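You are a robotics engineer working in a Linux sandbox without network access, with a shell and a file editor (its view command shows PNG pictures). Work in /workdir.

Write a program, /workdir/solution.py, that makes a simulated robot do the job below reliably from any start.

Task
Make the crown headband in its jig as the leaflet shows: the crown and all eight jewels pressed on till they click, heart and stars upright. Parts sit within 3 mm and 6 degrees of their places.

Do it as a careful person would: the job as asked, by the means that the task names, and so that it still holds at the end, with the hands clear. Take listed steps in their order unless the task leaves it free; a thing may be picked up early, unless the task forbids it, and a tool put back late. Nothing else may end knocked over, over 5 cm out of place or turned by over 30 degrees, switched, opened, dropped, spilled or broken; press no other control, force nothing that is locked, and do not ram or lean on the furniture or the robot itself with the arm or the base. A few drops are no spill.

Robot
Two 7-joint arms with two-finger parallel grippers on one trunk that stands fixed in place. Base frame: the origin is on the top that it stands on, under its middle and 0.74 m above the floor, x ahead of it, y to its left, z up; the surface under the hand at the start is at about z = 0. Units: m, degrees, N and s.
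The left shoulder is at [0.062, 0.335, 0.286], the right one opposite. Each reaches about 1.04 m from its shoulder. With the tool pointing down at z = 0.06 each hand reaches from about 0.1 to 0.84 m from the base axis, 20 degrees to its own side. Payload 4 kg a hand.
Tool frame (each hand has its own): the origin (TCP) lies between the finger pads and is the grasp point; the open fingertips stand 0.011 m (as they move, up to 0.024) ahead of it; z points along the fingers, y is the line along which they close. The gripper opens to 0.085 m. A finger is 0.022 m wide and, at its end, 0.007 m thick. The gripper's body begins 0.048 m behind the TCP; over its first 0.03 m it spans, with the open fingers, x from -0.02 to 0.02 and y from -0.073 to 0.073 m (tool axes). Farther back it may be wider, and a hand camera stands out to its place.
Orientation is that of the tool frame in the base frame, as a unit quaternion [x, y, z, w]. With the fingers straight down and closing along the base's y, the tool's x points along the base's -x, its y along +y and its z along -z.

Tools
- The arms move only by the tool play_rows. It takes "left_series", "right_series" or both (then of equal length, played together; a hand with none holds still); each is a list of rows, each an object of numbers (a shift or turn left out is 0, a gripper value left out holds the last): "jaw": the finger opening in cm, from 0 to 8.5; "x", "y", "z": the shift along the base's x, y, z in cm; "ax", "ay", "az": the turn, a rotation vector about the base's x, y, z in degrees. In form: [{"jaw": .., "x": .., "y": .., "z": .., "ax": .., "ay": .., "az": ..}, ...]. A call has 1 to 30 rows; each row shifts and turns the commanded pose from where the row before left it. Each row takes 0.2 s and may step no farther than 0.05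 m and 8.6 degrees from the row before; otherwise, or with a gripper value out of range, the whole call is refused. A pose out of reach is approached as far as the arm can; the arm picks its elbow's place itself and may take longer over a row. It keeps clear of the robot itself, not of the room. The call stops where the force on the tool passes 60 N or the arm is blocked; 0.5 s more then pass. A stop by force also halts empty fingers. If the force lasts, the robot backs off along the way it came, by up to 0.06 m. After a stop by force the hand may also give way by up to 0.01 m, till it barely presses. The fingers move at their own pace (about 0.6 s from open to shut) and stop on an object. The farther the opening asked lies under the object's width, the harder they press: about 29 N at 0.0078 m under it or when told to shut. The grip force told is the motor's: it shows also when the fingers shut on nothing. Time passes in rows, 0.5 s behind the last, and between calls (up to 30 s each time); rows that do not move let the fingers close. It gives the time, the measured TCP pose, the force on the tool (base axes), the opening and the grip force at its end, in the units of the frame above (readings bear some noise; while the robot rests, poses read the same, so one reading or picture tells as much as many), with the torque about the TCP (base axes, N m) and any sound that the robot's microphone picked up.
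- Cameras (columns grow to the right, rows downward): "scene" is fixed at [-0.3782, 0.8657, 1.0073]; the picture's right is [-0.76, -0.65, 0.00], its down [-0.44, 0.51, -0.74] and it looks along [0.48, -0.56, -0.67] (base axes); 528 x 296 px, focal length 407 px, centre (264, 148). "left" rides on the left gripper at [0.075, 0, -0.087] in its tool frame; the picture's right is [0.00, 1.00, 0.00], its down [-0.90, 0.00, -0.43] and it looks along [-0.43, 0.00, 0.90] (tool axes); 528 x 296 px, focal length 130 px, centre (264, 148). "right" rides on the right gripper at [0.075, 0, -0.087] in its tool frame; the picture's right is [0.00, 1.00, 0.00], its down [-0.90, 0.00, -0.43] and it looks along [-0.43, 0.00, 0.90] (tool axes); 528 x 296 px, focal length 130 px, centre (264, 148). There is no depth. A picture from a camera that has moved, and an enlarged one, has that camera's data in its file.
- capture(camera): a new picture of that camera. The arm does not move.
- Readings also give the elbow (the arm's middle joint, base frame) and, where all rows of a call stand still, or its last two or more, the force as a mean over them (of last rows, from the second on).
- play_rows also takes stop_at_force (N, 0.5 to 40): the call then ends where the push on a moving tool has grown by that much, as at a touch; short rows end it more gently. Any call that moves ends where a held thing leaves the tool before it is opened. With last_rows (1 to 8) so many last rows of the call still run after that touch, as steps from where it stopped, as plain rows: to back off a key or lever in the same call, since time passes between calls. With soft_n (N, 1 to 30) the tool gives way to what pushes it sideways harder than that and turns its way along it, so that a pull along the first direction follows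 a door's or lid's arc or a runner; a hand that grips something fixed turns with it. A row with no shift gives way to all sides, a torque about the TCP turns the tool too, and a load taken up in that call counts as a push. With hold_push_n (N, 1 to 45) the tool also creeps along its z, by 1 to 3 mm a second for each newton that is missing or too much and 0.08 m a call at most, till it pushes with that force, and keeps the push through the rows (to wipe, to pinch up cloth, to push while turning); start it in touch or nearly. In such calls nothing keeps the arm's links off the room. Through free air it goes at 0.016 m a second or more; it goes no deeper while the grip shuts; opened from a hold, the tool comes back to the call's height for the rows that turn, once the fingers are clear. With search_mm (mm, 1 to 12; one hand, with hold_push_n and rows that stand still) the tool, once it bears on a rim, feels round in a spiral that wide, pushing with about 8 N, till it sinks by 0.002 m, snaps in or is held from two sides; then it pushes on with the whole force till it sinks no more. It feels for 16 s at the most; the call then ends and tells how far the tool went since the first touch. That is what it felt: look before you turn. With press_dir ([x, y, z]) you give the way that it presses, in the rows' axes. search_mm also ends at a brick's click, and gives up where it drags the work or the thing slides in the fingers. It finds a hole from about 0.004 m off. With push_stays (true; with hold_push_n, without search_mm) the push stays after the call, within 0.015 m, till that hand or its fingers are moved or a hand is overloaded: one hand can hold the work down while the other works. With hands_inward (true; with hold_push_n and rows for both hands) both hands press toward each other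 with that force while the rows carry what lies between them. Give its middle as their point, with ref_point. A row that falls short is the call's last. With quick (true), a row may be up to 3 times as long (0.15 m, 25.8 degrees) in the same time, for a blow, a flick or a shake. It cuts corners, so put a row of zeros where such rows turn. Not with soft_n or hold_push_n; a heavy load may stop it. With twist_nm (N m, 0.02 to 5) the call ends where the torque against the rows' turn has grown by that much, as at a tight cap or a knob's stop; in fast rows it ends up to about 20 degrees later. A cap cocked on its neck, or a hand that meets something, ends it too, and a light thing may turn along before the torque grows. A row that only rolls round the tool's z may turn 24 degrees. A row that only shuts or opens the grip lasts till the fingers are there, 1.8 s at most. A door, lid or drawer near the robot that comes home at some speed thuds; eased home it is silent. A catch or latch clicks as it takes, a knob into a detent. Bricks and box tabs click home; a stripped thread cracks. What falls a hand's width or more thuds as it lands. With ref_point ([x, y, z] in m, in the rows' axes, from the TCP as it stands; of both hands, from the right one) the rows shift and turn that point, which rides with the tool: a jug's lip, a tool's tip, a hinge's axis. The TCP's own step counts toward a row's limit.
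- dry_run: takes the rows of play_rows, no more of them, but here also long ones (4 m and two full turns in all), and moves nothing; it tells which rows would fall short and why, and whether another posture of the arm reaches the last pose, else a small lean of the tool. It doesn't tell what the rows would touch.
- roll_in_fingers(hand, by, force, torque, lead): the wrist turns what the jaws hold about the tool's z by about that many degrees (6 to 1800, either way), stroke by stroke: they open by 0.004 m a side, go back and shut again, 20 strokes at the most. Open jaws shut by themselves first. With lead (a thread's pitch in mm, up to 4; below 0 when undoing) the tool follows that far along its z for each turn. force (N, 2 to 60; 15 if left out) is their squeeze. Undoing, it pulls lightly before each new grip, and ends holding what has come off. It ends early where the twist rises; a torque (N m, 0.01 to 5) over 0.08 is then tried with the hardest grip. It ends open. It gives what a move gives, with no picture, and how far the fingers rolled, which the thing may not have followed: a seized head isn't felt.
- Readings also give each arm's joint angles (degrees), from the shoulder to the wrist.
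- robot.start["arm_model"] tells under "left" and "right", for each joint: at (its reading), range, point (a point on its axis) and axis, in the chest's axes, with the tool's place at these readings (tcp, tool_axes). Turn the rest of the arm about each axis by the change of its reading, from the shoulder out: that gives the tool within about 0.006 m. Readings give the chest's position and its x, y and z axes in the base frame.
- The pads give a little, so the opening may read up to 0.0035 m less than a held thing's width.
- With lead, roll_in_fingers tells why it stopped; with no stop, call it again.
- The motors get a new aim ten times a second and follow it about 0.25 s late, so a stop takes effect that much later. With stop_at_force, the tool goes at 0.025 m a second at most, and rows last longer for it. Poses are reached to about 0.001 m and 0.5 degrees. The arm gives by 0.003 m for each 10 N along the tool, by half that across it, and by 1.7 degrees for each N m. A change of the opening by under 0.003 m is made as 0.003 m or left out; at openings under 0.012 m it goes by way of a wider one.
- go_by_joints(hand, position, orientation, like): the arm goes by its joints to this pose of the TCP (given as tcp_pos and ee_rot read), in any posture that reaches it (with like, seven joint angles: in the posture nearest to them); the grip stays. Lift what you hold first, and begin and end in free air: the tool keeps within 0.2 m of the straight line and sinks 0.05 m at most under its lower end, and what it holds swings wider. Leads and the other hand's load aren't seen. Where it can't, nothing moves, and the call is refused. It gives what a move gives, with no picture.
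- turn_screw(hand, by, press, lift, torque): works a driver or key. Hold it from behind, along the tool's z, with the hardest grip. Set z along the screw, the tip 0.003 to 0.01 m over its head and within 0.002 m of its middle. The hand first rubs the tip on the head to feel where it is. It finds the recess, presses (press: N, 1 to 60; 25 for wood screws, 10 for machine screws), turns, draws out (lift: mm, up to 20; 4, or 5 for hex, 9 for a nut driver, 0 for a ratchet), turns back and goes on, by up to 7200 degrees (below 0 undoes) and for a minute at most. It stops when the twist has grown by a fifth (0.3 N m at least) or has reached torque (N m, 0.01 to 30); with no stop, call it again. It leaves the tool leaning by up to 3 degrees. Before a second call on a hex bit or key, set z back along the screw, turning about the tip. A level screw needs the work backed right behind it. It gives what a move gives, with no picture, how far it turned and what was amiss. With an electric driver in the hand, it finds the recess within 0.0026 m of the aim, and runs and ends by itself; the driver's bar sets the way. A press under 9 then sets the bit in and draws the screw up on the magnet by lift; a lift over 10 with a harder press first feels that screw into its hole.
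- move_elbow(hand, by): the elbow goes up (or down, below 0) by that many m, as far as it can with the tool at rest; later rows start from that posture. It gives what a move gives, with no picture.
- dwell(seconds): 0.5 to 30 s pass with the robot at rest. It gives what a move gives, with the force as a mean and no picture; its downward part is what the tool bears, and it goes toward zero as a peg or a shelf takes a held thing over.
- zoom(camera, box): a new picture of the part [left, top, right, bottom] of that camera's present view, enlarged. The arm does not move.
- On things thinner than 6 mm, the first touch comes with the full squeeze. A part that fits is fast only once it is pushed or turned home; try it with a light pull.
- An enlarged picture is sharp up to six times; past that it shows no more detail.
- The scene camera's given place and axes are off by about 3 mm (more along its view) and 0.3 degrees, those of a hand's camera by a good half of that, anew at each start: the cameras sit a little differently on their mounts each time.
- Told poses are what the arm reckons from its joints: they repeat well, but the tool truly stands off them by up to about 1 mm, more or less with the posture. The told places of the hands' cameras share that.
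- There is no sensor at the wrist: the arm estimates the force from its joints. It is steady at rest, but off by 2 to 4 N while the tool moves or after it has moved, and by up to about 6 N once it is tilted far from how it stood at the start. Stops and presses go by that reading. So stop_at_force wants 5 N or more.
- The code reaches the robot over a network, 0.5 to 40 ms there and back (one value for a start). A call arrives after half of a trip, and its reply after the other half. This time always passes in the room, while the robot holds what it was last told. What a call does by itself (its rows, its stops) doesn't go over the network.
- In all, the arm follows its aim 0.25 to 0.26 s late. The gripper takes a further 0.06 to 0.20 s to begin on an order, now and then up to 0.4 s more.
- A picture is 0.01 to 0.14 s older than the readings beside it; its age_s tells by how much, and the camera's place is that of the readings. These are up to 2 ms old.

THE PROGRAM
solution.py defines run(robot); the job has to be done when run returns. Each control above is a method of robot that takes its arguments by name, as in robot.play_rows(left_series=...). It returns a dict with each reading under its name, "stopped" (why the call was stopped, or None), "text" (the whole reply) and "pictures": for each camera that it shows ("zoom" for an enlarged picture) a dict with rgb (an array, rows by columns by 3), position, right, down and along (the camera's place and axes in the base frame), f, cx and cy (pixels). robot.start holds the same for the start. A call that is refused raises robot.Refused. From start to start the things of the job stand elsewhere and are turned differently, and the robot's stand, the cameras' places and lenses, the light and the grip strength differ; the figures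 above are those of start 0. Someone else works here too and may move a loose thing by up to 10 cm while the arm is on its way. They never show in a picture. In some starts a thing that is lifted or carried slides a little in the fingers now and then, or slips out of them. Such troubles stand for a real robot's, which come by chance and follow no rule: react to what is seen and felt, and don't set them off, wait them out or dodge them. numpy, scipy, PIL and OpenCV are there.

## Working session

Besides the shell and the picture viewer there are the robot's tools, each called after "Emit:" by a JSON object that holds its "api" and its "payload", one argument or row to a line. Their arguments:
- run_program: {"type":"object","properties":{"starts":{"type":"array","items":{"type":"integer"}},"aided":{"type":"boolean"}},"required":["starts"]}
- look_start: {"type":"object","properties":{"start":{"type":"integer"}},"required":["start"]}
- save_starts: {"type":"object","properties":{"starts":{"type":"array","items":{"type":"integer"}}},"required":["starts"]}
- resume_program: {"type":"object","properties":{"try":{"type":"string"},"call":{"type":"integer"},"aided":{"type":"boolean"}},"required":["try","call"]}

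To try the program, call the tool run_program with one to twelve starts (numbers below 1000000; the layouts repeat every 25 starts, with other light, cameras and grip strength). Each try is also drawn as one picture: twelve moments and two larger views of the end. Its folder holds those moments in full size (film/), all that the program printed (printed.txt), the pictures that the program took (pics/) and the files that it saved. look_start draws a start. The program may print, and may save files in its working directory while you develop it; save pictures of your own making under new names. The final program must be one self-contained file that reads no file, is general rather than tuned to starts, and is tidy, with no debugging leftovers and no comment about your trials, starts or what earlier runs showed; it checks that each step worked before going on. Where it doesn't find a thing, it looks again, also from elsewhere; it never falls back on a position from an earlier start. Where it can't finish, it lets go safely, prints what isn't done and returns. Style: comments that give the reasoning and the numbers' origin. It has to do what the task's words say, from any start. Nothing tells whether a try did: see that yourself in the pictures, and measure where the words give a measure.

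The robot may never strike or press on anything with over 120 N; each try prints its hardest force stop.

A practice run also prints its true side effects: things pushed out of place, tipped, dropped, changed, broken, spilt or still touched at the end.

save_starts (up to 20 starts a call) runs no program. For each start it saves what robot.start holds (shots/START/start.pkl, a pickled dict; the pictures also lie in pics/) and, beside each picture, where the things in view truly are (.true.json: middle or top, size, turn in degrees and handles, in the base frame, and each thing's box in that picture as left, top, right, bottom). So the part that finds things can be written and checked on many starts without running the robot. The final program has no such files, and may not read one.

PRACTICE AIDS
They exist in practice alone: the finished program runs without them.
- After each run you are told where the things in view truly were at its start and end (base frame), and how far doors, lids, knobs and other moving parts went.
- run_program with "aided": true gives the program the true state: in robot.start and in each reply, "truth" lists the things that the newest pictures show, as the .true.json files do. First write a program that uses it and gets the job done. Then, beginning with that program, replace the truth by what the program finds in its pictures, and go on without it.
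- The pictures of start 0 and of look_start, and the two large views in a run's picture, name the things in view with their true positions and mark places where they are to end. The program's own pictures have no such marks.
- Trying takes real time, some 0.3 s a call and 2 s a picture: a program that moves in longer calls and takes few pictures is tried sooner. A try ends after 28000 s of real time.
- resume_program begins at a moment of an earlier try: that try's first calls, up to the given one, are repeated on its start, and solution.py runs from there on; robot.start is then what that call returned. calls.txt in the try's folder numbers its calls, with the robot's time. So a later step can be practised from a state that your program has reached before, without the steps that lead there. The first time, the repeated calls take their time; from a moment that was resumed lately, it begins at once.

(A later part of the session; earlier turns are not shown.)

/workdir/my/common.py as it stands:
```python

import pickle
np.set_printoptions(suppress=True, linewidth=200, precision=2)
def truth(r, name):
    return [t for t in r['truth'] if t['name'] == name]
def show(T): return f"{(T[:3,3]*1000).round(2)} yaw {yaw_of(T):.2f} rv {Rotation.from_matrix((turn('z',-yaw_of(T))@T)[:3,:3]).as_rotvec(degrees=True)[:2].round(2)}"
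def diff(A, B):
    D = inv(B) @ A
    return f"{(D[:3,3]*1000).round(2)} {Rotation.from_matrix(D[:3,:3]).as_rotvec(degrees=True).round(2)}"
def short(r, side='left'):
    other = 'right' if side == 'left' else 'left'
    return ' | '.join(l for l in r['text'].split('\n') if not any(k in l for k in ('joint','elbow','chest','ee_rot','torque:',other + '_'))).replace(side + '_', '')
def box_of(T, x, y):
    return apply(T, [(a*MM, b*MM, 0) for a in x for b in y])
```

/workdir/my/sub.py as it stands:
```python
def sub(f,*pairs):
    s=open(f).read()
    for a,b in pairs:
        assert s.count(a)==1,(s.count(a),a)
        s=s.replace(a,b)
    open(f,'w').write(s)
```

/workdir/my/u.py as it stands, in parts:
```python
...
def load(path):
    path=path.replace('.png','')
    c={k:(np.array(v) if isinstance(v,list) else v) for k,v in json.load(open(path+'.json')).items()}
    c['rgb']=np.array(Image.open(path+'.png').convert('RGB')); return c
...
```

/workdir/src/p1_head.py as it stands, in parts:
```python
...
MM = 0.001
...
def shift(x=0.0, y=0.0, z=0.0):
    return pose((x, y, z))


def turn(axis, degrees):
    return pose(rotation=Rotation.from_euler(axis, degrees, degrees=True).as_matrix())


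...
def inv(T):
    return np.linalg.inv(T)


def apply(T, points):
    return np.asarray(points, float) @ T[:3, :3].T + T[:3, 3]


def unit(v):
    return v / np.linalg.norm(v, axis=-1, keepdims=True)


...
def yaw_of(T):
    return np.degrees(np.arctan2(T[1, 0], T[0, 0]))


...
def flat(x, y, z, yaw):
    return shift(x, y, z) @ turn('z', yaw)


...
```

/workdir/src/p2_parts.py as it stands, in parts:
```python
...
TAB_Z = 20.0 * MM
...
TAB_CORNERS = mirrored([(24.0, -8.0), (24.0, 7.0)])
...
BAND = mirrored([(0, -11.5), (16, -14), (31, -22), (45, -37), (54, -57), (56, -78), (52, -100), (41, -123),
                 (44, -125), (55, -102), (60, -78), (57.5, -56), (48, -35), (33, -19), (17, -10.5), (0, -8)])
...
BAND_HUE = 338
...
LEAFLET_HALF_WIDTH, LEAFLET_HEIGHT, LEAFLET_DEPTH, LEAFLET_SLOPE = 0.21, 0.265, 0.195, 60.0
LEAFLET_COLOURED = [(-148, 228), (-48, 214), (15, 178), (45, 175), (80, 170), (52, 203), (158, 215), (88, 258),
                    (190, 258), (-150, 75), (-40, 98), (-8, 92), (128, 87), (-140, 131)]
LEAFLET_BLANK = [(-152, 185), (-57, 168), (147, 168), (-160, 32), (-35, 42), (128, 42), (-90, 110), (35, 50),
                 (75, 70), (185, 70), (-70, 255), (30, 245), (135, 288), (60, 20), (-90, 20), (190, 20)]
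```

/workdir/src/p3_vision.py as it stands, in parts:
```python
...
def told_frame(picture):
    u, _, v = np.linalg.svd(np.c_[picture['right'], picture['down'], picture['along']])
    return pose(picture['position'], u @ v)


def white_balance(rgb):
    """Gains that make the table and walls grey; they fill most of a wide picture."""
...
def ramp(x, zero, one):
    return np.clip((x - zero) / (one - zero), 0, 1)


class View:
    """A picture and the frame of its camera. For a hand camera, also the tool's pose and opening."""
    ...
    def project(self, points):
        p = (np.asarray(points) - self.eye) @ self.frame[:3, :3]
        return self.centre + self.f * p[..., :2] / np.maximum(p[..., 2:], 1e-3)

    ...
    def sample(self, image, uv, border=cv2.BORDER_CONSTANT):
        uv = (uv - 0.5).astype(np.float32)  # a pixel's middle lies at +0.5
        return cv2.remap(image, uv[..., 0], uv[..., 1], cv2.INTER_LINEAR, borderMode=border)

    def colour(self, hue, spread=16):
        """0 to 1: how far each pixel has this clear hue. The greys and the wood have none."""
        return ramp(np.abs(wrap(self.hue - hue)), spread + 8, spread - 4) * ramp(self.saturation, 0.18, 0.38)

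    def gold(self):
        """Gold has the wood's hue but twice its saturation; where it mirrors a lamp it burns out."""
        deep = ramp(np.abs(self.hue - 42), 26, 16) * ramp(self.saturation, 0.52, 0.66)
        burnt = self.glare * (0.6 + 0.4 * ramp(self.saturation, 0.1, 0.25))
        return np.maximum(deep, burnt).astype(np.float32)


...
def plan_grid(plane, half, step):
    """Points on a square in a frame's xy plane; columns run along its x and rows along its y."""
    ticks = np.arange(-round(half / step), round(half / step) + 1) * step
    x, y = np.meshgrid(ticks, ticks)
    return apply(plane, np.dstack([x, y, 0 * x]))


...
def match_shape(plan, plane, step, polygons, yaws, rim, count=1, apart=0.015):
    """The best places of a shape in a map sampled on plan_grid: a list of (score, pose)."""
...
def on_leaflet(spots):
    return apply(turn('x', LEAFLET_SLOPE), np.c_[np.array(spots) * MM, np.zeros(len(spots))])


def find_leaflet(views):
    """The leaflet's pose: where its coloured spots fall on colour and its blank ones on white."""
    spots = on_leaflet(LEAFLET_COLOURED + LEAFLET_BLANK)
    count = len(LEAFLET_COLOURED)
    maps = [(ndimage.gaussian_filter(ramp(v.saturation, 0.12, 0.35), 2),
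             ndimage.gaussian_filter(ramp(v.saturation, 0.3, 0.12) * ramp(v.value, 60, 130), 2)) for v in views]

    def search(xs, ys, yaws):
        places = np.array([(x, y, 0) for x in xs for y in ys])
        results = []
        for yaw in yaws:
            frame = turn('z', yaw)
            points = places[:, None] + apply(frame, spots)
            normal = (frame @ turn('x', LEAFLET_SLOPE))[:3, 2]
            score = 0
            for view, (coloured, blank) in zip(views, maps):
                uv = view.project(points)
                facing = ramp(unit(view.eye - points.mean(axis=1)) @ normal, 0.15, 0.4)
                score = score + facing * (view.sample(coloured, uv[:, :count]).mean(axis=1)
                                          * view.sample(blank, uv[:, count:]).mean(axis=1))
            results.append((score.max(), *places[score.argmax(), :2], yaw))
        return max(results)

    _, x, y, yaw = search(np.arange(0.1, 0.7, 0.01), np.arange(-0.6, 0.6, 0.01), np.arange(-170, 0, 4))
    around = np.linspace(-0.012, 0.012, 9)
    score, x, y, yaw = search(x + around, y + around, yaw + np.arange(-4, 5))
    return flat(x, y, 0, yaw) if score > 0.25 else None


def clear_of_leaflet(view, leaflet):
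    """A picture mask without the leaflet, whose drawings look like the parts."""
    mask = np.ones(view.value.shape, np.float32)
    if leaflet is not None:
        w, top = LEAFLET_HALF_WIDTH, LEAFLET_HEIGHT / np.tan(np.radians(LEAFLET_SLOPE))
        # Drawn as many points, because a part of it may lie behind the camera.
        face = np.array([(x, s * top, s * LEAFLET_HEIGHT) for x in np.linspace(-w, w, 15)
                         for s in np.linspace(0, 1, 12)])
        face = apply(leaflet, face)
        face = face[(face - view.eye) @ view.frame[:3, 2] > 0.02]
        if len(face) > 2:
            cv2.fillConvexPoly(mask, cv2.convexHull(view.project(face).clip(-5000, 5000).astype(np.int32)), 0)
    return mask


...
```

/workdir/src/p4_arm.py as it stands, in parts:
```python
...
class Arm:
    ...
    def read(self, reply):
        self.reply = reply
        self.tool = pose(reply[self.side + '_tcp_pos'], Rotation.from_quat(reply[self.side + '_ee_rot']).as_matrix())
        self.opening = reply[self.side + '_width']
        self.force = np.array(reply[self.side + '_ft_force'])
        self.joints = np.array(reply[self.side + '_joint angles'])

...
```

```bash
cd /workdir && ls runs | tr '\n' ' '; echo; ls runs/009_start25 2>/dev/null | head -20; cat my/t1.py; cat my/lv.py; ls shots | tr '\n' ' '; ls shots/18; cat shots/18/pics/*scene*.true.json | head -c 2500
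```

```text
002_start1 004_start9 005_start1 006_start1 007_start1 008_start1 009_start25 009_start27 009_start28 009_start29 009_start31 009_start34 009_start35 009_start38 009_start39 009_start41 009_start42 009_start43 010_start1 011_start1 012_start1 013_start1 014_start1 015_start1 016_start0 016_start13 016_start14 016_start17 016_start18 016_start2 016_start3 016_start9 
calls.txt
film
film.png
ov.pkl
pics
printed.txt
solution.py
import sys,glob,pickle,time
exec(''.join(open(f).read() for f in sorted(glob.glob('/workdir/src/p[123]*.py'))))
np.set_printoptions(suppress=True,linewidth=200,precision=3)
for f in sorted(glob.glob('/workdir/runs/009*/ov.pkl')):
    o=pickle.load(open(f,'rb')); T={}
    for k in o:
        for t in o[k].get('truth',[]): T.setdefault(t['name'],t)
    t0=time.time(); V=[];ms=[]
    for h in('left','right'):
        m,q=calibrate_mount(o[h+'F']['pictures']['zoom'],o['read'][h+'_width']); ms.append(f"{((m-CAMERA)[:3,3]*1000).round(1)} {turn_between(CAMERA,m).round(2)} {q:.2f}")
        p=o[h]['pictures'][h]; tool=told_frame(p)@inv(CAMERA); off=tool[:3,3]-o['read'][h+'_tcp_pos']; tool[:3,3]=o['read'][h+'_tcp_pos']
        V.append(View(p,tool@m,white_balance(p['rgb'])))
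    p=o['start']['pictures']['scene']; V.append(View(p,told_frame(p),white_balance(p['rgb'])))
    t1=time.time(); L=find_leaflet(V); t=T['leaflet']; Lt=flat(*t['centre'][:2],0,t['yaw'])@shift(y=-.0965); t2=time.time()
    def e(A,B): d=inv(B)@A; return f"{(d[:2,3]*1000).round(0)} {yaw_of(d):.0f}"
    b=search_views(V,L,lambda v:v.colour(338),shift(.3,0,TAB_Z),.6,.003,[BAND,TAB_CORNERS],np.arange(-180,180,6),.006); t=T['pink headband']; Bt=flat(*t['centre'][:2],0,t['yaw'])@shift(y=.0585); t3=time.time()
    c=search_views(V,L,View.gold,shift(.3,0,.018),.6,.004,CROWN_POLYGONS,np.arange(-180,180,10),.01); t=T['gold crown']; Ct=flat(*t['centre'][:2],0,t['yaw']); t4=time.time()
    print(f[-9:-7],*ms); print('   leaf',e(L,Lt),'band',[f'{s:.2f} '+e(A,Bt) for s,A in b],'crown',[f'{s:.2f} '+e(A,Ct) for s,A in c],np.diff([t0,t1,t2,t3,t4]).round(1))
import glob,pickle,sys
exec(''.join(open(f).read() for f in sorted(glob.glob('/workdir/src/p[1234]*.py'))))
exec(open('/workdir/my/common.py').read())
from PIL import Image
def mk(d):
    v=View.__new__(View); v.__dict__.update(d); return v
def rect(v,T,w,h,res,grid=10,marks=None):
    nx,ny=int(w/res),int(h/res)
    X,Y=np.meshgrid((np.arange(nx)+.5-nx/2)*res,-(np.arange(ny)+.5-ny/2)*res)
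    P=apply(T,np.dstack([X,Y,0*X])*MM)
    uv=(v.project(P)-.5).astype(np.float32)
    im=cv2.remap(v.rgb,uv[...,0],uv[...,1],cv2.INTER_CUBIC).clip(0,255).astype(np.uint8)
    if grid:
        ov=im.copy()
        for k in range(-30,31):
            x=int(round(nx/2+k*grid/res)); y=int(round(ny/2-k*grid/res))
            cv2.line(ov,(x,0),(x,ny),(0,255,255),1); cv2.line(ov,(0,y),(nx,y),(0,255,255),1)
            cv2.putText(ov,str(k*grid),(x+1,10),0,0.35,(255,255,255)); cv2.putText(ov,str(k*grid),(0,y-1),0,0.35,(255,255,255))
        im=cv2.addWeighted(im,0.7,ov,0.3,0)
    if marks is not None:
        for p in marks: cv2.circle(im,(int(round((nx/2+p[0]/res-.5)*16)),int(round((ny/2-p[1]/res-.5)*16))),12,(0,255,0),-1,cv2.LINE_AA,4)
    return im
def put(name,ims,cols):
    h=max(i.shape[0] for i in ims); w=max(i.shape[1] for i in ims)
    M=np.zeros((h*((len(ims)+cols-1)//cols),w*cols,3),np.uint8)
    for k,i in enumerate(ims): M[h*(k//cols):h*(k//cols)+i.shape[0],w*(k%cols):w*(k%cols)+i.shape[1]]=i
    Image.fromarray(M).save('/workdir/pics/'+name)
def draw(v,T,outline,col=(0,255,0)):
    im=v.rgb.clip(0,255).astype(np.uint8).copy()
    for p in v.project(apply(T,outline.points))[::2]:
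        if np.abs(p).max()<2000: cv2.circle(im,(int(round((p[0]-.5)*16)),int(round((p[1]-.5)*16))),10,col,-1,cv2.LINE_AA,4)
    return im
0 1 10 11 12 13 14 15 16 17 18 19 2 20 21 22 23 24 3 4 5 6 7 8 9 pics
start.pkl
{"time_s": 0.0, "things": [{"name": "red heart jewel", "centre": [0.392, -0.461, 0.01], "size": [0.024, 0.022, 0.012], "yaw": -21.0, "tilt": 0, "foot_top_z": [0.004, 0.016]}, {"name": "blue star jewel", "centre": [0.395, -0.388, 0.01], "size": [0.022, 0.021, 0.012], "yaw": -32.0, "tilt": 0, "foot_top_z": [0.004, 0.016]}, {"name": "blue star jewel", "centre": [0.391, -0.53, 0.01], "size": [0.022, 0.021, 0.012], "yaw": -66.0, "tilt": 0, "foot_top_z": [0.004, 0.016]}, {"name": "green round jewel", "centre": [0.322, -0.458, 0.01], "size": [0.015, 0.016, 0.012], "yaw": -46.0, "tilt": 0, "foot_top_z": [0.004, 0.016]}, {"name": "pink round jewel", "centre": [0.427, -0.496, 0.01], "size": [0.015, 0.016, 0.012], "yaw": -37.0, "tilt": 0, "foot_top_z": [0.004, 0.016]}, {"name": "purple round jewel", "centre": [0.428, -0.425, 0.01], "size": [0.015, 0.016, 0.012], "yaw": -46.0, "tilt": 0, "foot_top_z": [0.004, 0.016]}, {"name": "pink round jewel", "centre": [0.356, -0.494, 0.01], "size": [0.015, 0.016, 0.012], "yaw": -26.0, "tilt": 0, "foot_top_z": [0.004, 0.016]}, {"name": "green round jewel", "centre": [0.463, -0.461, 0.01], "size": [0.015, 0.016, 0.012], "yaw": -46.0, "tilt": 0, "foot_top_z": [0.004, 0.016]}, {"name": "leaflet", "centre": [0.468, -0.121, 0.133], "size": [0.42, 0.193, 0.265], "yaw": -38.0, "tilt": 0, "foot_top_z": [0.0, 0.265], "box": [241, 58, 362, 131]}, {"name": "jewel tray", "centre": [0.392, -0.46, 0.005], "size": [0.17, 0.17, 0.009], "yaw": -46.0, "tilt": 0, "foot_top_z": [0.0, 0.009], "box": [296, 155, 346, 207]}, {"name": "pink headband", "centre":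 [0.246, -0.32, 0.016], "size": [0.12, 0.132, 0.008], "yaw": -45.0, "tilt": 0, "foot_top_z": [0.012, 0.02], "box": [256, 151, 286, 186]}]}
```

```bash
cd /workdir && cat runs/016_start18/log.txt | cut -c1-220 | head -20; ls runs/016_start18/pics | head -30; cat my/m.py my/sum.py
```

```text
survey leaflet [ 197. -186.    0.] yaw -128.0 tilt 0.0 tab [498. 114.  20.] yaw -54.0 tilt 0.0 mounts ['[0.74 1.89 0.01] [ 0.14  0.08 -0.01]', '[1.33 2.   0.34] [ 0.16 -0.02 -0.14]']
== crown t=8.0 [  94. -122.   18.] yaw 70.0 tilt 0.0
  plan left across 0 tool [  86.  -119.1   26.9] yaw -110.0 tilt 0.0 spin 0 gap 0.019 0.163
   !! travel 34.1 ['stops so far: 1, the hardest at 85 N']
 TROUBLE pick Trouble('the hand was stopped on its way') t=34.1
   !! let_go 35.1 ['stops so far: 1, the hardest at 85 N']
   !! let_go 36.2 ['stops so far: 1, the hardest at 85 N']
  let go
== crown t=36.2 [  94. -122.   18.] yaw 70.0 tilt 0.0
  plan left across 0 tool [  86.  -119.1   26.9] yaw -110.0 tilt 0.0 spin 0 gap 0.019 0.163
   !! travel 40.7 ['stops so far: 2, the hardest at 85 N']
 TROUBLE pick Trouble('the hand was stopped on its way') t=40.7
   !! let_go 41.6 ['stops so far: 2, the hardest at 85 N']
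   !! let_go 42.8 ['stops so far: 2, the hardest at 85 N']
  let go
== crown t=42.8 [  94. -122.   18.] yaw 70.0 tilt 0.0
  plan left across 0 tool [  86.  -119.1   26.9] yaw 70.0 tilt 0.0 spin 0 gap 0.019 0.163
   !! travel 49.0 ['stops so far: 3, the hardest at 85 N']
 TROUBLE pick Trouble('the hand was stopped on its way') t=49.0
   !! let_go 50.0 ['stops so far: 3, the hardest at 85 N']
000_left.json
000_left.png
000_right.json
000_right.png
000_scene.json
000_scene.png
006_zoom.json
006_zoom.png
007_zoom.json
007_zoom.png
008_left.json
008_left.png
009_right.json
009_right.png
010_zoom.json
010_zoom.png
012_zoom.json
012_zoom.png
import sys,glob
from PIL import Image, ImageDraw
out=sys.argv[1]; cols=int(sys.argv[2]); fs=sys.argv[3:]
ims=[Image.open(f).convert('RGB') for f in fs]
w=max(i.width for i in ims); h=max(i.height for i in ims)
M=Image.new('RGB',(w*cols,h*((len(ims)+cols-1)//cols)))
for i,(im,f) in enumerate(zip(ims,fs)):
    ImageDraw.Draw(im).text((3,3),f.split('/')[-1],fill=(255,255,0)); M.paste(im,(w*(i%cols),h*(i//cols)))
M.save(out)
import sys,re,glob
for d in sorted(glob.glob(f'/workdir/runs/{sys.argv[1]}_*'),key=lambda s:int(s.split('start')[1])):
    L=open(d+'/log.txt').read().split('\n'); out=[]; cur=None
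    for l in L:
        if l.startswith('=='): cur=[l.split()[1][:3]]; out.append(cur); mq=1
        elif cur is None: continue
        elif l.startswith('  plan'):
            m=re.search(r'plan (\w)\w+ across (\S+).*tilt (\S+)',l); cur[1:2]=[f'{m[1]}{float(m[2]):.0f}/{float(m[3]):.0f}']
        elif 'check_hold' in l:
            m=re.search(r'd=\[(.*?)\] \[(.*?)\]',l); a=[float(x) for x in m[1].split()]; b=[float(x) for x in m[2].split()]
            if max(map(abs,a))>1.0 or max(map(abs,b))>3: cur.append(f'slip{[round(x,1) for x in a]}{[round(x) for x in b]}'.replace(' ',''))
        if 'fit#' in l:
            q=float(re.search(r'q=(\S+)',l)[1])
            if q<.55: cur.append(f'q{q}@{l.split()[1][:7]}')
        if 'PRESS' in l:
            z=l.split('[')[1].strip(']').split()[2]; cur.append(('ok' if 'True' in l else 'MISS')+z)
        if 'TROUBLE' in l: cur.append('T:'+l[l.index('(')+2:][:60].split("')")[0].split('")')[0])
        if '!!' in l: cur.append('!!'+l[l.index('['):][:70])
    print(d.split('start')[1],' | '.join(' '.join(c) for c in out))
```

```bash
cd /workdir && mkdir -p pics && python3 my/m.py pics/a.png 2 runs/016_start18/pics/000_scene.png runs/016_start18/pics/008_left.png runs/016_start18/pics/009_right.png runs/016_start14/pics/000_scene.png runs/016_start14/pics/008_left.png runs/016_start14/pics/009_right.png
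```

```text
(no output)
```

View /workdir/pics/a.png

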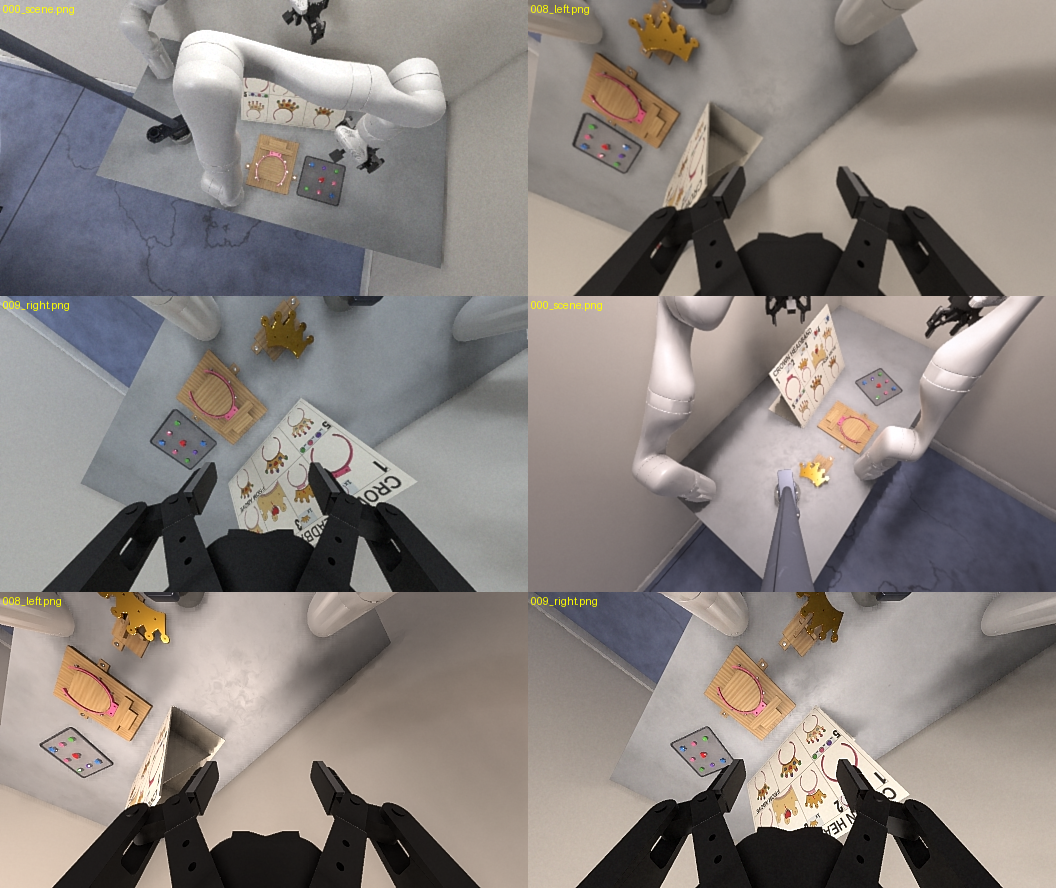

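```bash
cd /workdir && cat my/common.py; cat > my/truth.py <<'E'
import json,glob
def truth(n):
    T={}
    for f in sorted(glob.glob(f'/workdir/shots/{n%25}/pics/*.true.json')+glob.glob(f'/workdir/shots/pics/{n%25}_*.true.json')):
        for t in json.load(open(f))['things']:
            l=T.setdefault(t['name'],[])
            if not any(np.allclose(t['centre'],u['centre'],atol=2e-3) for u in l): l.append(t)
    return T
def tp(t,z=0): return flat(*t['centre'][:2],z,t['yaw'])
def true_tab(n): return tp(truth(n)['pink headband'][0],TAB_Z)@shift(y=.0585)
def true_leaf(n): return tp(truth(n)['leaflet'][0])@shift(y=-.0965)
E
cat > my/t2.py <<'E'
exec(open('/workdir/my/lv.py').read()); exec(open('/workdir/my/truth.py').read())
for n in range(25):
    T=truth(n); B=true_tab(n); s=pickle.load(open(f'/workdir/shots/{n}/start.pkl','rb'))
    def r(A): d=inv(B)@A; return f"({d[0,3]*1000:4.0f},{d[1,3]*1000:4.0f}) {yaw_of(d):4.0f}"
    print(n,f'tab ({B[0,3]*1000:.0f},{B[1,3]*1000:.0f})','leaf',r(true_leaf(n)),'crown',r(tp(T['gold crown'][0])) if 'gold crown' in T else None,'tray',r(tp(T['jewel tray'][0])) if 'jewel tray' in T else None,'hands',*[(apply(inv(B),s[h+'_tcp_pos'])*1000).round(0) for h in('left','right')])
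E
OMP_NUM_THREADS=1 python3 my/t2.py
```

```text
import pickle
np.set_printoptions(suppress=True, linewidth=200, precision=2)
def truth(r, name):
    return [t for t in r['truth'] if t['name'] == name]
def show(T): return f"{(T[:3,3]*1000).round(2)} yaw {yaw_of(T):.2f} rv {Rotation.from_matrix((turn('z',-yaw_of(T))@T)[:3,:3]).as_rotvec(degrees=True)[:2].round(2)}"
def diff(A, B):
    D = inv(B) @ A
    return f"{(D[:3,3]*1000).round(2)} {Rotation.from_matrix(D[:3,:3]).as_rotvec(degrees=True).round(2)}"
def short(r, side='left'):
    other = 'right' if side == 'left' else 'left'
    return ' | '.join(l for l in r['text'].split('\n') if not any(k in l for k in ('joint','elbow','chest','ee_rot','torque:',other + '_'))).replace(side + '_', '')
def box_of(T, x, y):
    return apply(T, [(a*MM, b*MM, 0) for a in x for b in y])Traceback (most recent call last):
  File "/workdir/my/t2.py", line 3, in <module>
    T=truth(n); B=true_tab(n); s=pickle.load(open(f'/workdir/shots/{n}/start.pkl','rb'))
                  ~~~~~~~~^^^
  File "<string>", line 10, in true_tab
KeyError: 'pink headband'
```

```bash
cd /workdir && ls shots/pics | head -8; for n in 0 1 2 3; do ls shots/$n shots/$n/pics 2>/dev/null | tr '\n' ' '; done; cat > my/t2.py <<'E'
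exec(open('/workdir/my/lv.py').read()); exec(open('/workdir/my/truth.py').read())
for n in range(25):
    T=truth(n); s=pickle.load(open(f'/workdir/shots/{n}/start.pkl','rb'))
    if 'pink headband' not in T: print(n,list(T)); continue
    B=true_tab(n)
    def r(A): d=inv(B)@A; return f"({d[0,3]*1000:4.0f},{d[1,3]*1000:4.0f}) {yaw_of(d):4.0f}"
    print(n,f'tab ({B[0,3]*1000:.0f},{B[1,3]*1000:.0f})','leaf',r(true_leaf(n)) if 'leaflet' in T else None,'crown',r(tp(T['gold crown'][0])) if 'gold crown' in T else None,'tray',r(tp(T['jewel tray'][0])) if 'jewel tray' in T else None,'hands',*[(apply(inv(B),s[h+'_tcp_pos'])*1000).round(0) for h in('left','right')])
E
OMP_NUM_THREADS=1 python3 my/t2.py
```

```text
shots/0: pics start.pkl  shots/0/pics: 000_left.json 000_left.png 000_left.true.json 000_right.json 000_right.png 000_right.true.json 000_scene.json 000_scene.png 000_scene.true.json shots/1: pics start.pkl  shots/1/pics: 000_left.json 000_left.png 000_left.true.json 000_right.json 000_right.png 000_right.true.json 000_scene.json 000_scene.png 000_scene.true.json shots/2: pics start.pkl  shots/2/pics: 000_left.json 000_left.png 000_left.true.json 000_right.json 000_right.png 000_right.true.json 000_scene.json 000_scene.png 000_scene.true.json shots/3: pics start.pkl  shots/3/pics: 000_left.json 000_left.png 000_left.true.json 000_right.json 000_right.png 000_right.true.json 000_scene.json 000_scene.png 000_scene.true.json 0 ['gold crown', 'blue star jewel', 'pink round jewel', 'purple round jewel', 'green round jewel', 'leaflet', 'jewel tray']
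1 tab (287,-279) leaf (  78, 171)  -12 crown (-175,  -3)  110 tray ( 245, -66)  -29 hands [-97. 216. 263.] [ 343. -126.  240.]
2 tab (206,-100) leaf ( -21, 184)   -4 crown (-214, -76)   68 tray ( 192,  17)    4 hands [-29. 163. 336.] [410. 158. 335.]
3 tab (206,100) leaf (  61, 171)    7 crown (-178,  10)   35 tray None hands [-16. 238. 248.] [377. 261. 335.]
4 tab (287,-279) leaf ( 153, 149)   13 crown (-188,  19)  -69 tray ( 256, -95)  -28 hands [-19. 251. 241.] [ 343. -127.  286.]
5 tab (287,-279) leaf (  75, 128)    2 crown (-208, -64) -178 tray ( 246,-152)    4 hands [-102.  222.  256.] [349. -75. 253.]
6 tab (206,100) leaf (-106, 125)    7 crown (-199,  -4)   38 tray ( 252,  13)   27 hands [-13. 239. 260.] [341. 282. 264.]
7 tab (287,-279) leaf (   6, 138)   11 crown (-187, -33)   87 tray ( 234, -80)  -13 hands [-27. 262. 336.] [ 354. -148.  250.]
8 tab (287,-279) leaf (  23, 137)    9 crown (-161,  -3)  105 tray ( 287,-102)  -10 hands [-25. 261. 336.] [218. -49. 293.]
9 tab (287,-279) leaf ( -96, 105)    5 crown (-223, -24)  167 tray ( 227,-119)   27 hands [ 39. 313. 269.] [ 344. -122.  267.]
10 tab (287,-279) leaf (-113, 144)    2 crown (-202,  64)    3 tray ( 246,-101)   26 hands [-113.  237.  332.] [347. -93. 228.]
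11 tab (287,-279) leaf (  78,  92)   -2 crown (-182, -49)   50 tray ( 283, -64)   11 hands [-133.  258.  256.] [ 344. -115.  277.]
12 ['gold crown', 'red heart jewel', 'blue star jewel', 'green round jewel', 'pink round jewel', 'purple round jewel', 'leaflet', 'jewel tray']
13 tab (252,-243) leaf (  60, 164)   -1 crown (-207,  57)  127 tray ( 264, -65)   14 hands [ 57. 353. 270.] [277. -39. 298.]
14 ['gold crown', 'red heart jewel', 'blue star jewel', 'green round jewel', 'pink round jewel', 'purple round jewel', 'leaflet', 'jewel tray']
15 tab (287,-279) leaf ( 118, 153)   10 crown (-204, -26) -119 tray ( 257, -72)   -4 hands [ 22. 336. 276.] [ 273. -103.  307.]
16 tab (206,100) leaf ( -25, 167)   12 crown (-153,  27)   98 tray ( 225, -48)   -2 hands [-74. 218. 316.] [289. 213. 308.]
17 tab (206,0) leaf (  71, 198)   -1 crown (-249, -10)  -35 tray ( 286,  22)    3 hands [ 84. 246. 291.] [431. 193. 307.]
18 tab (287,-279) leaf (  28, 143)    7 crown None tray ( 202, -54)   -1 hands [  4. 358. 292.] [206. -38. 324.]
19 tab (287,-279) leaf ( -28, 166)   11 crown (-202,  26)  117 tray ( 246,-115)    3 hands [-112.  235.  261.] [292. -64. 295.]
20 tab (287,-279) leaf ( -48, 130)  -12 crown (-155, -59)   82 tray ( 275, -62)  -31 hands [-128.  254.  259.] [225. -55. 251.]
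21 tab (287,-279) leaf (  96, 156)  -21 crown (-163, -57) -107 tray ( 255, -99)   14 hands [ 23. 335. 288.] [293. -55. 335.]
22 tab (287,-279) leaf ( -38, 142)    2 crown (-180,  12)  -57 tray ( 291, -38)  -36 hands [-17. 249. 286.] [227. -38. 329.]
23 ['gold crown', 'red heart jewel', 'blue star jewel', 'green round jewel', 'pink round jewel', 'purple round jewel', 'leaflet', 'jewel tray']
24 tab (287,-279) leaf ( -78, 132)    8 crown (-201, -67)  -11 tray ( 247,-100)   -4 hands [ 13. 346. 278.] [298. -61. 249.]ls: cannot access 'shots/pics': No such file or directory
```

```bash
cd /workdir && cat >> my/truth.py <<'E'
_tt=true_tab
def true_tab(n):
    if 'pink headband' in truth(n): return _tt(n)
    return flat(.2065,.2,TAB_Z,-90) if n%25==0 else _tt(1)
def pic(f):
    j=json.load(open(f[:-4]+'.json')); j['rgb']=np.array(Image.open(f).convert('RGB')); return j
def surveys():
    import re
    for d in sorted(glob.glob('/workdir/runs/*')):
        n=int(d.split('start')[1]); r=int(d.split('/')[-1][:3])
        if r==9:
            o=pickle.load(open(d+'/ov.pkl','rb')); ps=[o['start']['pictures']['scene']]+[o[h]['pictures'][h] for h in('left','right')]
        elif r>=15:
            try: ps=[pic(sorted(glob.glob(d+f'/pics/*_{c}.png'))[k]) for c,k in(('scene',0),('left',1),('right',1))]
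            except Exception as e: continue
        else: continue
        yield d.split('/')[-1],n,[View(p,told_frame(p),white_balance(p['rgb'])) for p in ps]
E
head -c 600 runs/016_start18/pics/008_left.json; cat > my/t3.py <<'E'
exec(open('/workdir/my/lv.py').read()); exec(open('/workdir/my/truth.py').read())
import time
def e(A,B): d=inv(B)@A; return f"({d[0,3]*1000:.0f},{d[1,3]*1000:.0f},{yaw_of(d):.0f})"
plane,step=shift(.3,0,TAB_Z),.003; grid=plan_grid(plane,.5,step)
def wood(v): return ramp(np.abs(v.hue-32),22,12)*ramp(v.saturation,.18,.3)
ims=[]
for name,n,V in surveys():
    plans=[]
    for v in V:
        uv=v.project(grid); w=cv2.GaussianBlur(v.sample(wood(v).astype(np.float32),uv),(0,0),.015/step)
        plans.append(v.sample(v.colour(BAND_HUE).astype(np.float32),uv)*ramp(w,.15,.45).astype(np.float32))
    out=[]
    for p in plans+[plans[1]+plans[2]]:
        r=match_shape(p,plane,step,[BAND,TAB_CORNERS],np.arange(0,360,6),.006,2,.1); out.append(f'{r[0][0]:.2f}{e(r[0][1],true_tab(n))}/{r[1][0]:.2f}')
    print(name,*out)
E
OMP_NUM_THREADS=1 python3 my/t3.py
```

```text
{"position": [0.1988, 0.1805, 0.4166], "right": [0.0007, 1.0, -0.0003], "down": [0.903, -0.0006, 0.4297], "along": [0.4297, -0.0005, -0.903], "f": 130.0, "cx": 264.0, "cy": 148.0, "age_s": 0.024}009_start25 0.34(11,1,-0)/0.03 0.33(2,4,-0)/0.10 0.54(2,4,-0)/0.19 0.87(2,4,-0)/0.28
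009_start27 0.33(-7,6,-0)/0.01 0.47(2,6,-0)/0.18 0.30(-4,4,-0)/0.08 0.74(-1,4,-0)/0.19
009_start28 0.27(1,-3,-0)/0.01 0.38(7,1,-6)/0.13 0.59(4,4,-0)/0.21 0.73(4,4,-0)/0.18
009_start29 0.00(62,-133,141)/0.00 0.41(-8,4,3)/0.09 0.41(3,2,-3)/0.08 0.71(-6,2,3)/0.13
009_start31 0.47(7,6,-0)/0.14 0.23(7,1,-6)/0.12 0.53(4,6,-0)/0.20 0.65(1,4,-0)/0.21
009_start34 0.15(16,2,-15)/0.03 0.40(-10,7,3)/0.10 0.44(1,0,-3)/0.12 0.68(-6,2,3)/0.17
009_start35 0.07(13,13,27)/0.01 0.40(-4,9,-3)/0.09 0.43(1,4,-3)/0.10 0.74(-8,4,3)/0.13
009_start38 0.14(-28,-15,-159)/0.01 0.43(0,4,-3)/0.12 0.36(4,-1,-3)/0.11 0.60(-4,4,3)/0.17
009_start39 0.06(-12,0,15)/0.02 0.42(1,4,-3)/0.10 0.38(1,4,-3)/0.08 0.80(1,4,-3)/0.17
009_start41 0.53(4,4,-0)/0.17 0.40(1,4,-0)/0.15 0.57(-2,1,-0)/0.19 0.87(-2,1,-0)/0.28
009_start42 0.42(0,-3,-0)/0.12 0.41(0,1,-0)/0.14 0.52(0,4,-0)/0.18 0.86(0,1,-0)/0.28
009_start43 0.48(5,0,3)/0.17 0.38(-4,0,3)/0.07 0.40(5,4,-3)/0.09 0.71(5,4,-3)/0.15
015_start1 0.46(5,4,-3)/0.14 0.39(-4,0,3)/0.09 0.36(-1,2,3)/0.06 0.71(5,0,-3)/0.14
016_start0 0.04(44,-108,-108)/0.02 0.41(-1,4,-0)/0.13 0.58(2,4,-0)/0.20 0.85(2,4,-0)/0.24
016_start13 0.37(0,4,3)/0.09 0.43(-4,4,3)/0.11 0.39(4,4,-3)/0.11 0.82(4,4,-3)/0.22
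016_start14 0.28(-6,-10,177)/0.02 0.42(-6,2,3)/0.12 0.35(3,2,-3)/0.07 0.75(3,2,-3)/0.17
016_start17 0.01(3,-3,-12)/0.01 0.45(0,1,-0)/0.13 0.50(3,4,-0)/0.17 0.89(0,4,-0)/0.25
016_start18 0.22(-1,-6,-177)/0.02 0.37(-4,0,-3)/0.08 0.41(3,2,-3)/0.09 0.70(-6,2,3)/0.13
016_start2 0.04(2,6,-0)/0.01 0.47(-4,4,-0)/0.16 0.34(-1,-3,-0)/0.10 0.74(-4,1,-0)/0.19
016_start3 0.36(1,12,-0)/0.03 0.40(-2,4,-0)/0.12 0.49(4,1,-0)/0.18 0.72(4,1,-0)/0.20
016_start9 0.35(-12,-4,3)/0.11 0.40(-1,2,-3)/0.10 0.39(3,7,-3)/0.07 0.74(1,4,-3)/0.15
```

```bash
cd /workdir && python3 - <<'E'
import sys; sys.path.insert(0,'my')
from sub import sub
s=open('src/p3_vision.py').read()
a=s.index('def find_leaflet(views):'); b=s.index('def clear_of_leaflet')
new='''def find_tab(views):
    """The tab's pose, roughly, or None. The leaflet draws the band too, but only the real one lies on wood."""
    plane, step = shift(0.3, 0, TAB_Z), 3 * MM
    grid, plan = plan_grid(plane, 0.55, step), 0
    for view in views:
        uv = view.project(grid)
        wood = cv2.GaussianBlur(view.sample(view.wood(), uv), (0, 0), 0.015 / step)
        plan = plan + view.sample(view.colour(BAND_HUE), uv) * ramp(wood, 0.15, 0.45) / len(views)
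    (score, tab), (rival, _) = match_shape(plan, plane, step, [BAND, TAB_CORNERS], np.arange(0, 360, 6), 6 * MM, 2, 0.1)
    return tab if score > max(0.12, 1.6 * rival) else None


def find_leaflet(views, tab):
    """The leaflet's pose, or None: where its coloured spots fall on colour and its blank ones on white.

    It stands behind the jig and faces it.
    """
    spots = on_leaflet(LEAFLET_COLOURED + LEAFLET_BLANK)
    count, ground = len(LEAFLET_COLOURED), tab @ shift(z=-TAB_Z)
    maps = [(ndimage.gaussian_filter(ramp(v.saturation, 0.12, 0.35), 2),
             ndimage.gaussian_filter(ramp(v.saturation, 0.3, 0.12) * ramp(v.value, 60, 130), 2)) for v in views]

    def search(xs, ys, yaws):
        places = np.array([(x, y, 0) for x in xs for y in ys])
        results = []
        for yaw in yaws:
            points = apply(ground, places[:, None] + apply(turn('z', yaw), spots))
            normal = (ground @ turn('z', yaw) @ turn('x', LEAFLET_SLOPE))[:3, 2]
            score = 0
            for view, (coloured, blank) in zip(views, maps):
                uv = view.project(points)
                facing = ramp(unit(view.eye - points.mean(axis=1)) @ normal, 0.15, 0.4)
                score = score + facing * (view.sample(coloured, uv[:, :count]).mean(axis=1)
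                                          * view.sample(blank, uv[:, count:]).mean(axis=1))
            results.append((score.max(), *places[score.argmax(), :2], yaw))
        return max(results)

    _, x, y, yaw = search(np.arange(-0.25, 0.25, 0.007), np.arange(0.05, 0.3, 0.007), np.arange(-36, 37, 3))
    around = np.linspace(-0.008, 0.008, 9)
    score, x, y, yaw = search(x + around, y + around, yaw + np.arange(-3, 4))
    print(f'{score:.2f}',end=' ')
    return ground @ flat(x, y, 0, yaw) if score > 0.25 else None


'''
open('src/p3_vision.py','w').write(s[:a]+new+s[b:])
sub('src/p3_vision.py',('''    def gold(self):''','''    def wood(self):
        return ramp(np.abs(self.hue - 32), 22, 12) * ramp(self.saturation, 0.18, 0.3)

    def gold(self):'''))
E
cat > my/t3.py <<'E'
exec(open('/workdir/my/lv.py').read()); exec(open('/workdir/my/truth.py').read())
import time
def e(A,B):
    if A is None: return None
    d=inv(B)@A; return f"({d[0,3]*1000:.0f},{d[1,3]*1000:.0f},{yaw_of(d):.0f})"
for name,n,V in surveys():
    t=time.time(); tab=find_tab(V[1:]); 
    print(name,e(tab,true_tab(n)),end=' ')
    for vs in (V,V[1:],V[:1]): print(e(find_leaflet(vs,tab),true_leaf(n)),end=' | ')
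    print(round(time.time()-t,1))
E
OMP_NUM_THREADS=1 python3 my/t3.py
```

```text
009_start25 (2,4,-0) 1.78 (3,1,-0) | 1.10 (-2,2,-0) | 0.78 (10,3,-0) | 1.2
009_start27 (-1,4,-0) 1.76 (0,4,1) | 1.09 (3,2,1) | 0.69 (-2,7,-0) | 1.1
009_start28 (4,4,-0) 1.69 (-1,2,-0) | 0.95 (-1,2,-0) | 0.75 (1,-0,1) | 1.1
009_start29 (-6,2,3) 1.34 (11,1,-0) | 0.54 (4,0,-1) | 0.81 (13,1,-0) | 1.1
009_start31 (1,4,-0) 2.32 (-0,4,-0) | 1.55 (-2,4,-0) | 0.78 (2,4,-0) | 1.1
009_start34 (-6,2,3) 1.67 (1,4,0) | 0.80 (-1,4,0) | 0.87 (3,4,0) | 1.1
009_start35 (-8,4,3) 0.91 (-4,1,-1) | 0.80 (-5,1,-1) | 0.16 None | 1.0
009_start38 (-4,4,3) 1.07 (-0,-2,-1) | 0.77 (4,-1,-1) | 0.38 (-17,-12,3) | 1.1
009_start39 (1,4,-3) 1.28 (6,2,-0) | 0.55 (3,2,1) | 0.75 (12,3,1) | 1.0
009_start41 (-2,1,-0) 1.72 (3,4,-0) | 1.07 (-2,5,-0) | 0.70 (12,7,1) | 1.0
009_start42 (0,1,-0) 1.58 (6,-2,1) | 0.83 (8,-3,1) | 0.76 (4,-2,1) | 1.0
009_start43 (5,4,-3) 1.37 (3,5,-0) | 0.66 (6,5,-0) | 0.73 (-0,8,1) | 1.0
015_start1 (5,0,-3) 1.22 (3,2,-0) | 0.61 (6,1,-0) | 0.68 (-3,12,1) | 1.1
016_start0 (2,4,-0) 1.89 (-1,0,1) | 1.16 (-4,2,-0) | 0.77 (-2,-3,1) | 1.1
016_start13 (4,4,-3) 1.02 (-0,1,-0) | 0.69 (4,1,-0) | 0.38 (-3,4,1) | 1.1
016_start14 (3,2,-3) 1.08 (-0,-4,-0) | 0.56 (4,-1,-0) | 0.56 (-4,-7,-0) | 1.1
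016_start17 (0,4,-0) 1.74 (3,1,1) | 1.03 (6,3,1) | 0.75 (-1,-2,1) | 1.1
016_start18 (-6,2,3) 0.85 (3,-0,0) | 0.61 (3,-0,0) | 0.24 None | 1.1
016_start2 (-4,1,-0) 1.75 (5,3,2) | 1.12 (2,1,1) | 0.65 (-1,8,1) | 1.0
016_start3 (4,1,-0) 1.33 (2,6,2) | 0.72 (1,-3,-1) | 0.76 (1,15,-0) | 1.1
016_start9 (1,4,-3) 1.56 (4,3,-0) | 0.71 (4,3,-0) | 0.85 (4,3,-0) | 1.1
```

```bash
cd /workdir && sed -i "/print(f'{score:.2f}',end=' ')/d" src/p3_vision.py && for n in 0 2 3 17; do echo "--- $n"; grep -A3 '== red' runs/016_start$n/log.txt | cut -c1-150 | grep -v '^--' | grep -v fit# | head -12; done; cat > my/t4.py <<'E'
exec(open('/workdir/my/lv.py').read()); exec(open('/workdir/my/truth.py').read())
for n in (0,2,3,17): print(n,[(t['centre'],t['yaw']) for t in truth(n).get('red heart jewel',[])],[(t['centre'],t['yaw']) for t in truth(n).get('jewel tray',[])])
E
python3 my/t4.py
```

```text
--- 0
== red heart t=68.7 [114.6 249.8  12.3] yaw 36.0 tilt 0.0
 TROUBLE pick Trouble('neither arm can take the red heart to its place') t=68.7
  let go
== red heart t=71.0 [114.6 249.8  12.3] yaw 36.0 tilt 0.0
 TROUBLE pick Trouble('neither arm can take the red heart to its place') t=71.0
  let go
== red heart t=73.3 [114.6 249.8  12.3] yaw 36.0 tilt 0.0
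 TROUBLE pick Trouble('neither arm can take the red heart to its place') t=73.3
  let go
== red heart t=75.5 [114.6 249.8  12.3] yaw 36.0 tilt 0.0
 TROUBLE pick Trouble('neither arm can take the red heart to its place') t=75.5
  let go
--- 2
== red heart t=58.9 [  86.3 -147.2   12.3] yaw -72.0 tilt 0.0
  plan left across 0.0 tool [  85.1 -147.6   29.5] yaw -72.0 tilt 0.0 spin 0 gap 0.035 0.102
   match 0.30 [ 113.6 -150.7   12.3] yaw 162.0 tilt 0.0
== red heart t=80.9 [ 90.3 -51.2  12.3] yaw -144.0 tilt 0.0
  plan right across 0.0 tool [ 96.5 -45.2  31.8] yaw 36.0 tilt 21.0 spin 0 gap -0.009 0.089
   match 0.30 [117.6 -47.7  12.3] yaw 12.0 tilt 0.0
== red heart t=98.9 [ 224.3 -291.2   12.3] yaw -72.0 tilt 0.0
  plan left across 0.0 tool [ 223.1 -291.6   29.5] yaw -72.0 tilt 0.0 spin 0 gap 0.042 0.102
   match 0.94 [ 224.3 -291.2   12.3] yaw -60.0 tilt 0.0
== red heart t=129.6 [ 236.3 -263.2   12.3] yaw -72.0 tilt 0.0
  plan left across 0.0 tool [ 235.1 -263.6   29.5] yaw -72.0 tilt 0.0 spin 0 gap 0.061 0.103
   match 0.93 [ 237.  -263.9   12.3] yaw -54.0 tilt 0.0
--- 3
== red heart t=60.9 [104.3  35.4  12.3] yaw 144.0 tilt 0.0
  plan right across 0.0 tool [107.   34.9  30.5] yaw -36.0 tilt 6.0 spin 0 gap -0.007 0.106
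   match 0.31 [130.9  42.4  12.3] yaw -0.0 tilt 0.0
 TROUBLE pick Trouble('the red heart is no longer where it was seen') t=69.0
== red heart t=71.1 [ 88.3 147.4  12.3] yaw 36.0 tilt 0.0
  plan right across 0.0 tool [ 90.  147.2  30. ] yaw 36.0 tilt 3.0 spin 0 gap 0.065 0.099
   match 0.21 [114.9 152.3  12.3] yaw 12.0 tilt 0.0
 TROUBLE pick Trouble('the red heart is no longer where it was seen') t=75.9
== red heart t=78.1 [ 162.3 -140.6   12.3] yaw -72.0 tilt 0.0
  plan left across 0.0 tool [ 161.2 -140.9   29.5] yaw -72.0 tilt 0.0 spin 0 gap 0.087 0.102
   match 0.93 [ 162.3 -142.7   12.3] yaw -60.0 tilt 0.0
--- 17
== red heart t=65.2 [125.  -74.8  12.3] yaw 0.0 tilt 0.0
  plan right across 0.0 tool [126.2 -76.   30. ] yaw -0.0 tilt 3.0 spin 0 gap 0.039 0.075
   match 0.28 [ 96.3 -49.6  12.3] yaw -30.0 tilt 0.0
 TROUBLE pick Trouble('the red heart is no longer where it was seen') t=71.6
== red heart t=73.8 [ 227.  -288.8   12.3] yaw -36.0 tilt 0.0
  plan left across 0.0 tool [ 226.3 -289.7   29.5] yaw -36.0 tilt 0.0 spin 0 gap 0.062 0.075
   match 0.92 [ 229.1 -285.3   12.3] yaw -60.0 tilt 0.0
== red heart t=161.7 [ 229.  -284.8   12.3] yaw -72.0 tilt 0.0
  plan left across 0.0 tool [ 227.9 -285.1   29.5] yaw -72.0 tilt 0.0 spin 0 gap 0.048 0.075
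   match 0.93 [ 229.  -284.1   12.3] yaw -60.0 tilt 0.0
0 [] [([0.21, -0.089, 0.005], -60.0)]
2 [([0.223, -0.292, 0.01], -61.0)] [([0.224, -0.292, 0.005], -86.0)]
3 [([0.161, -0.144, 0.01], -60.0)] []
17 [([0.228, -0.286, 0.01], -62.0)] [([0.229, -0.286, 0.005], -87.0)]
```

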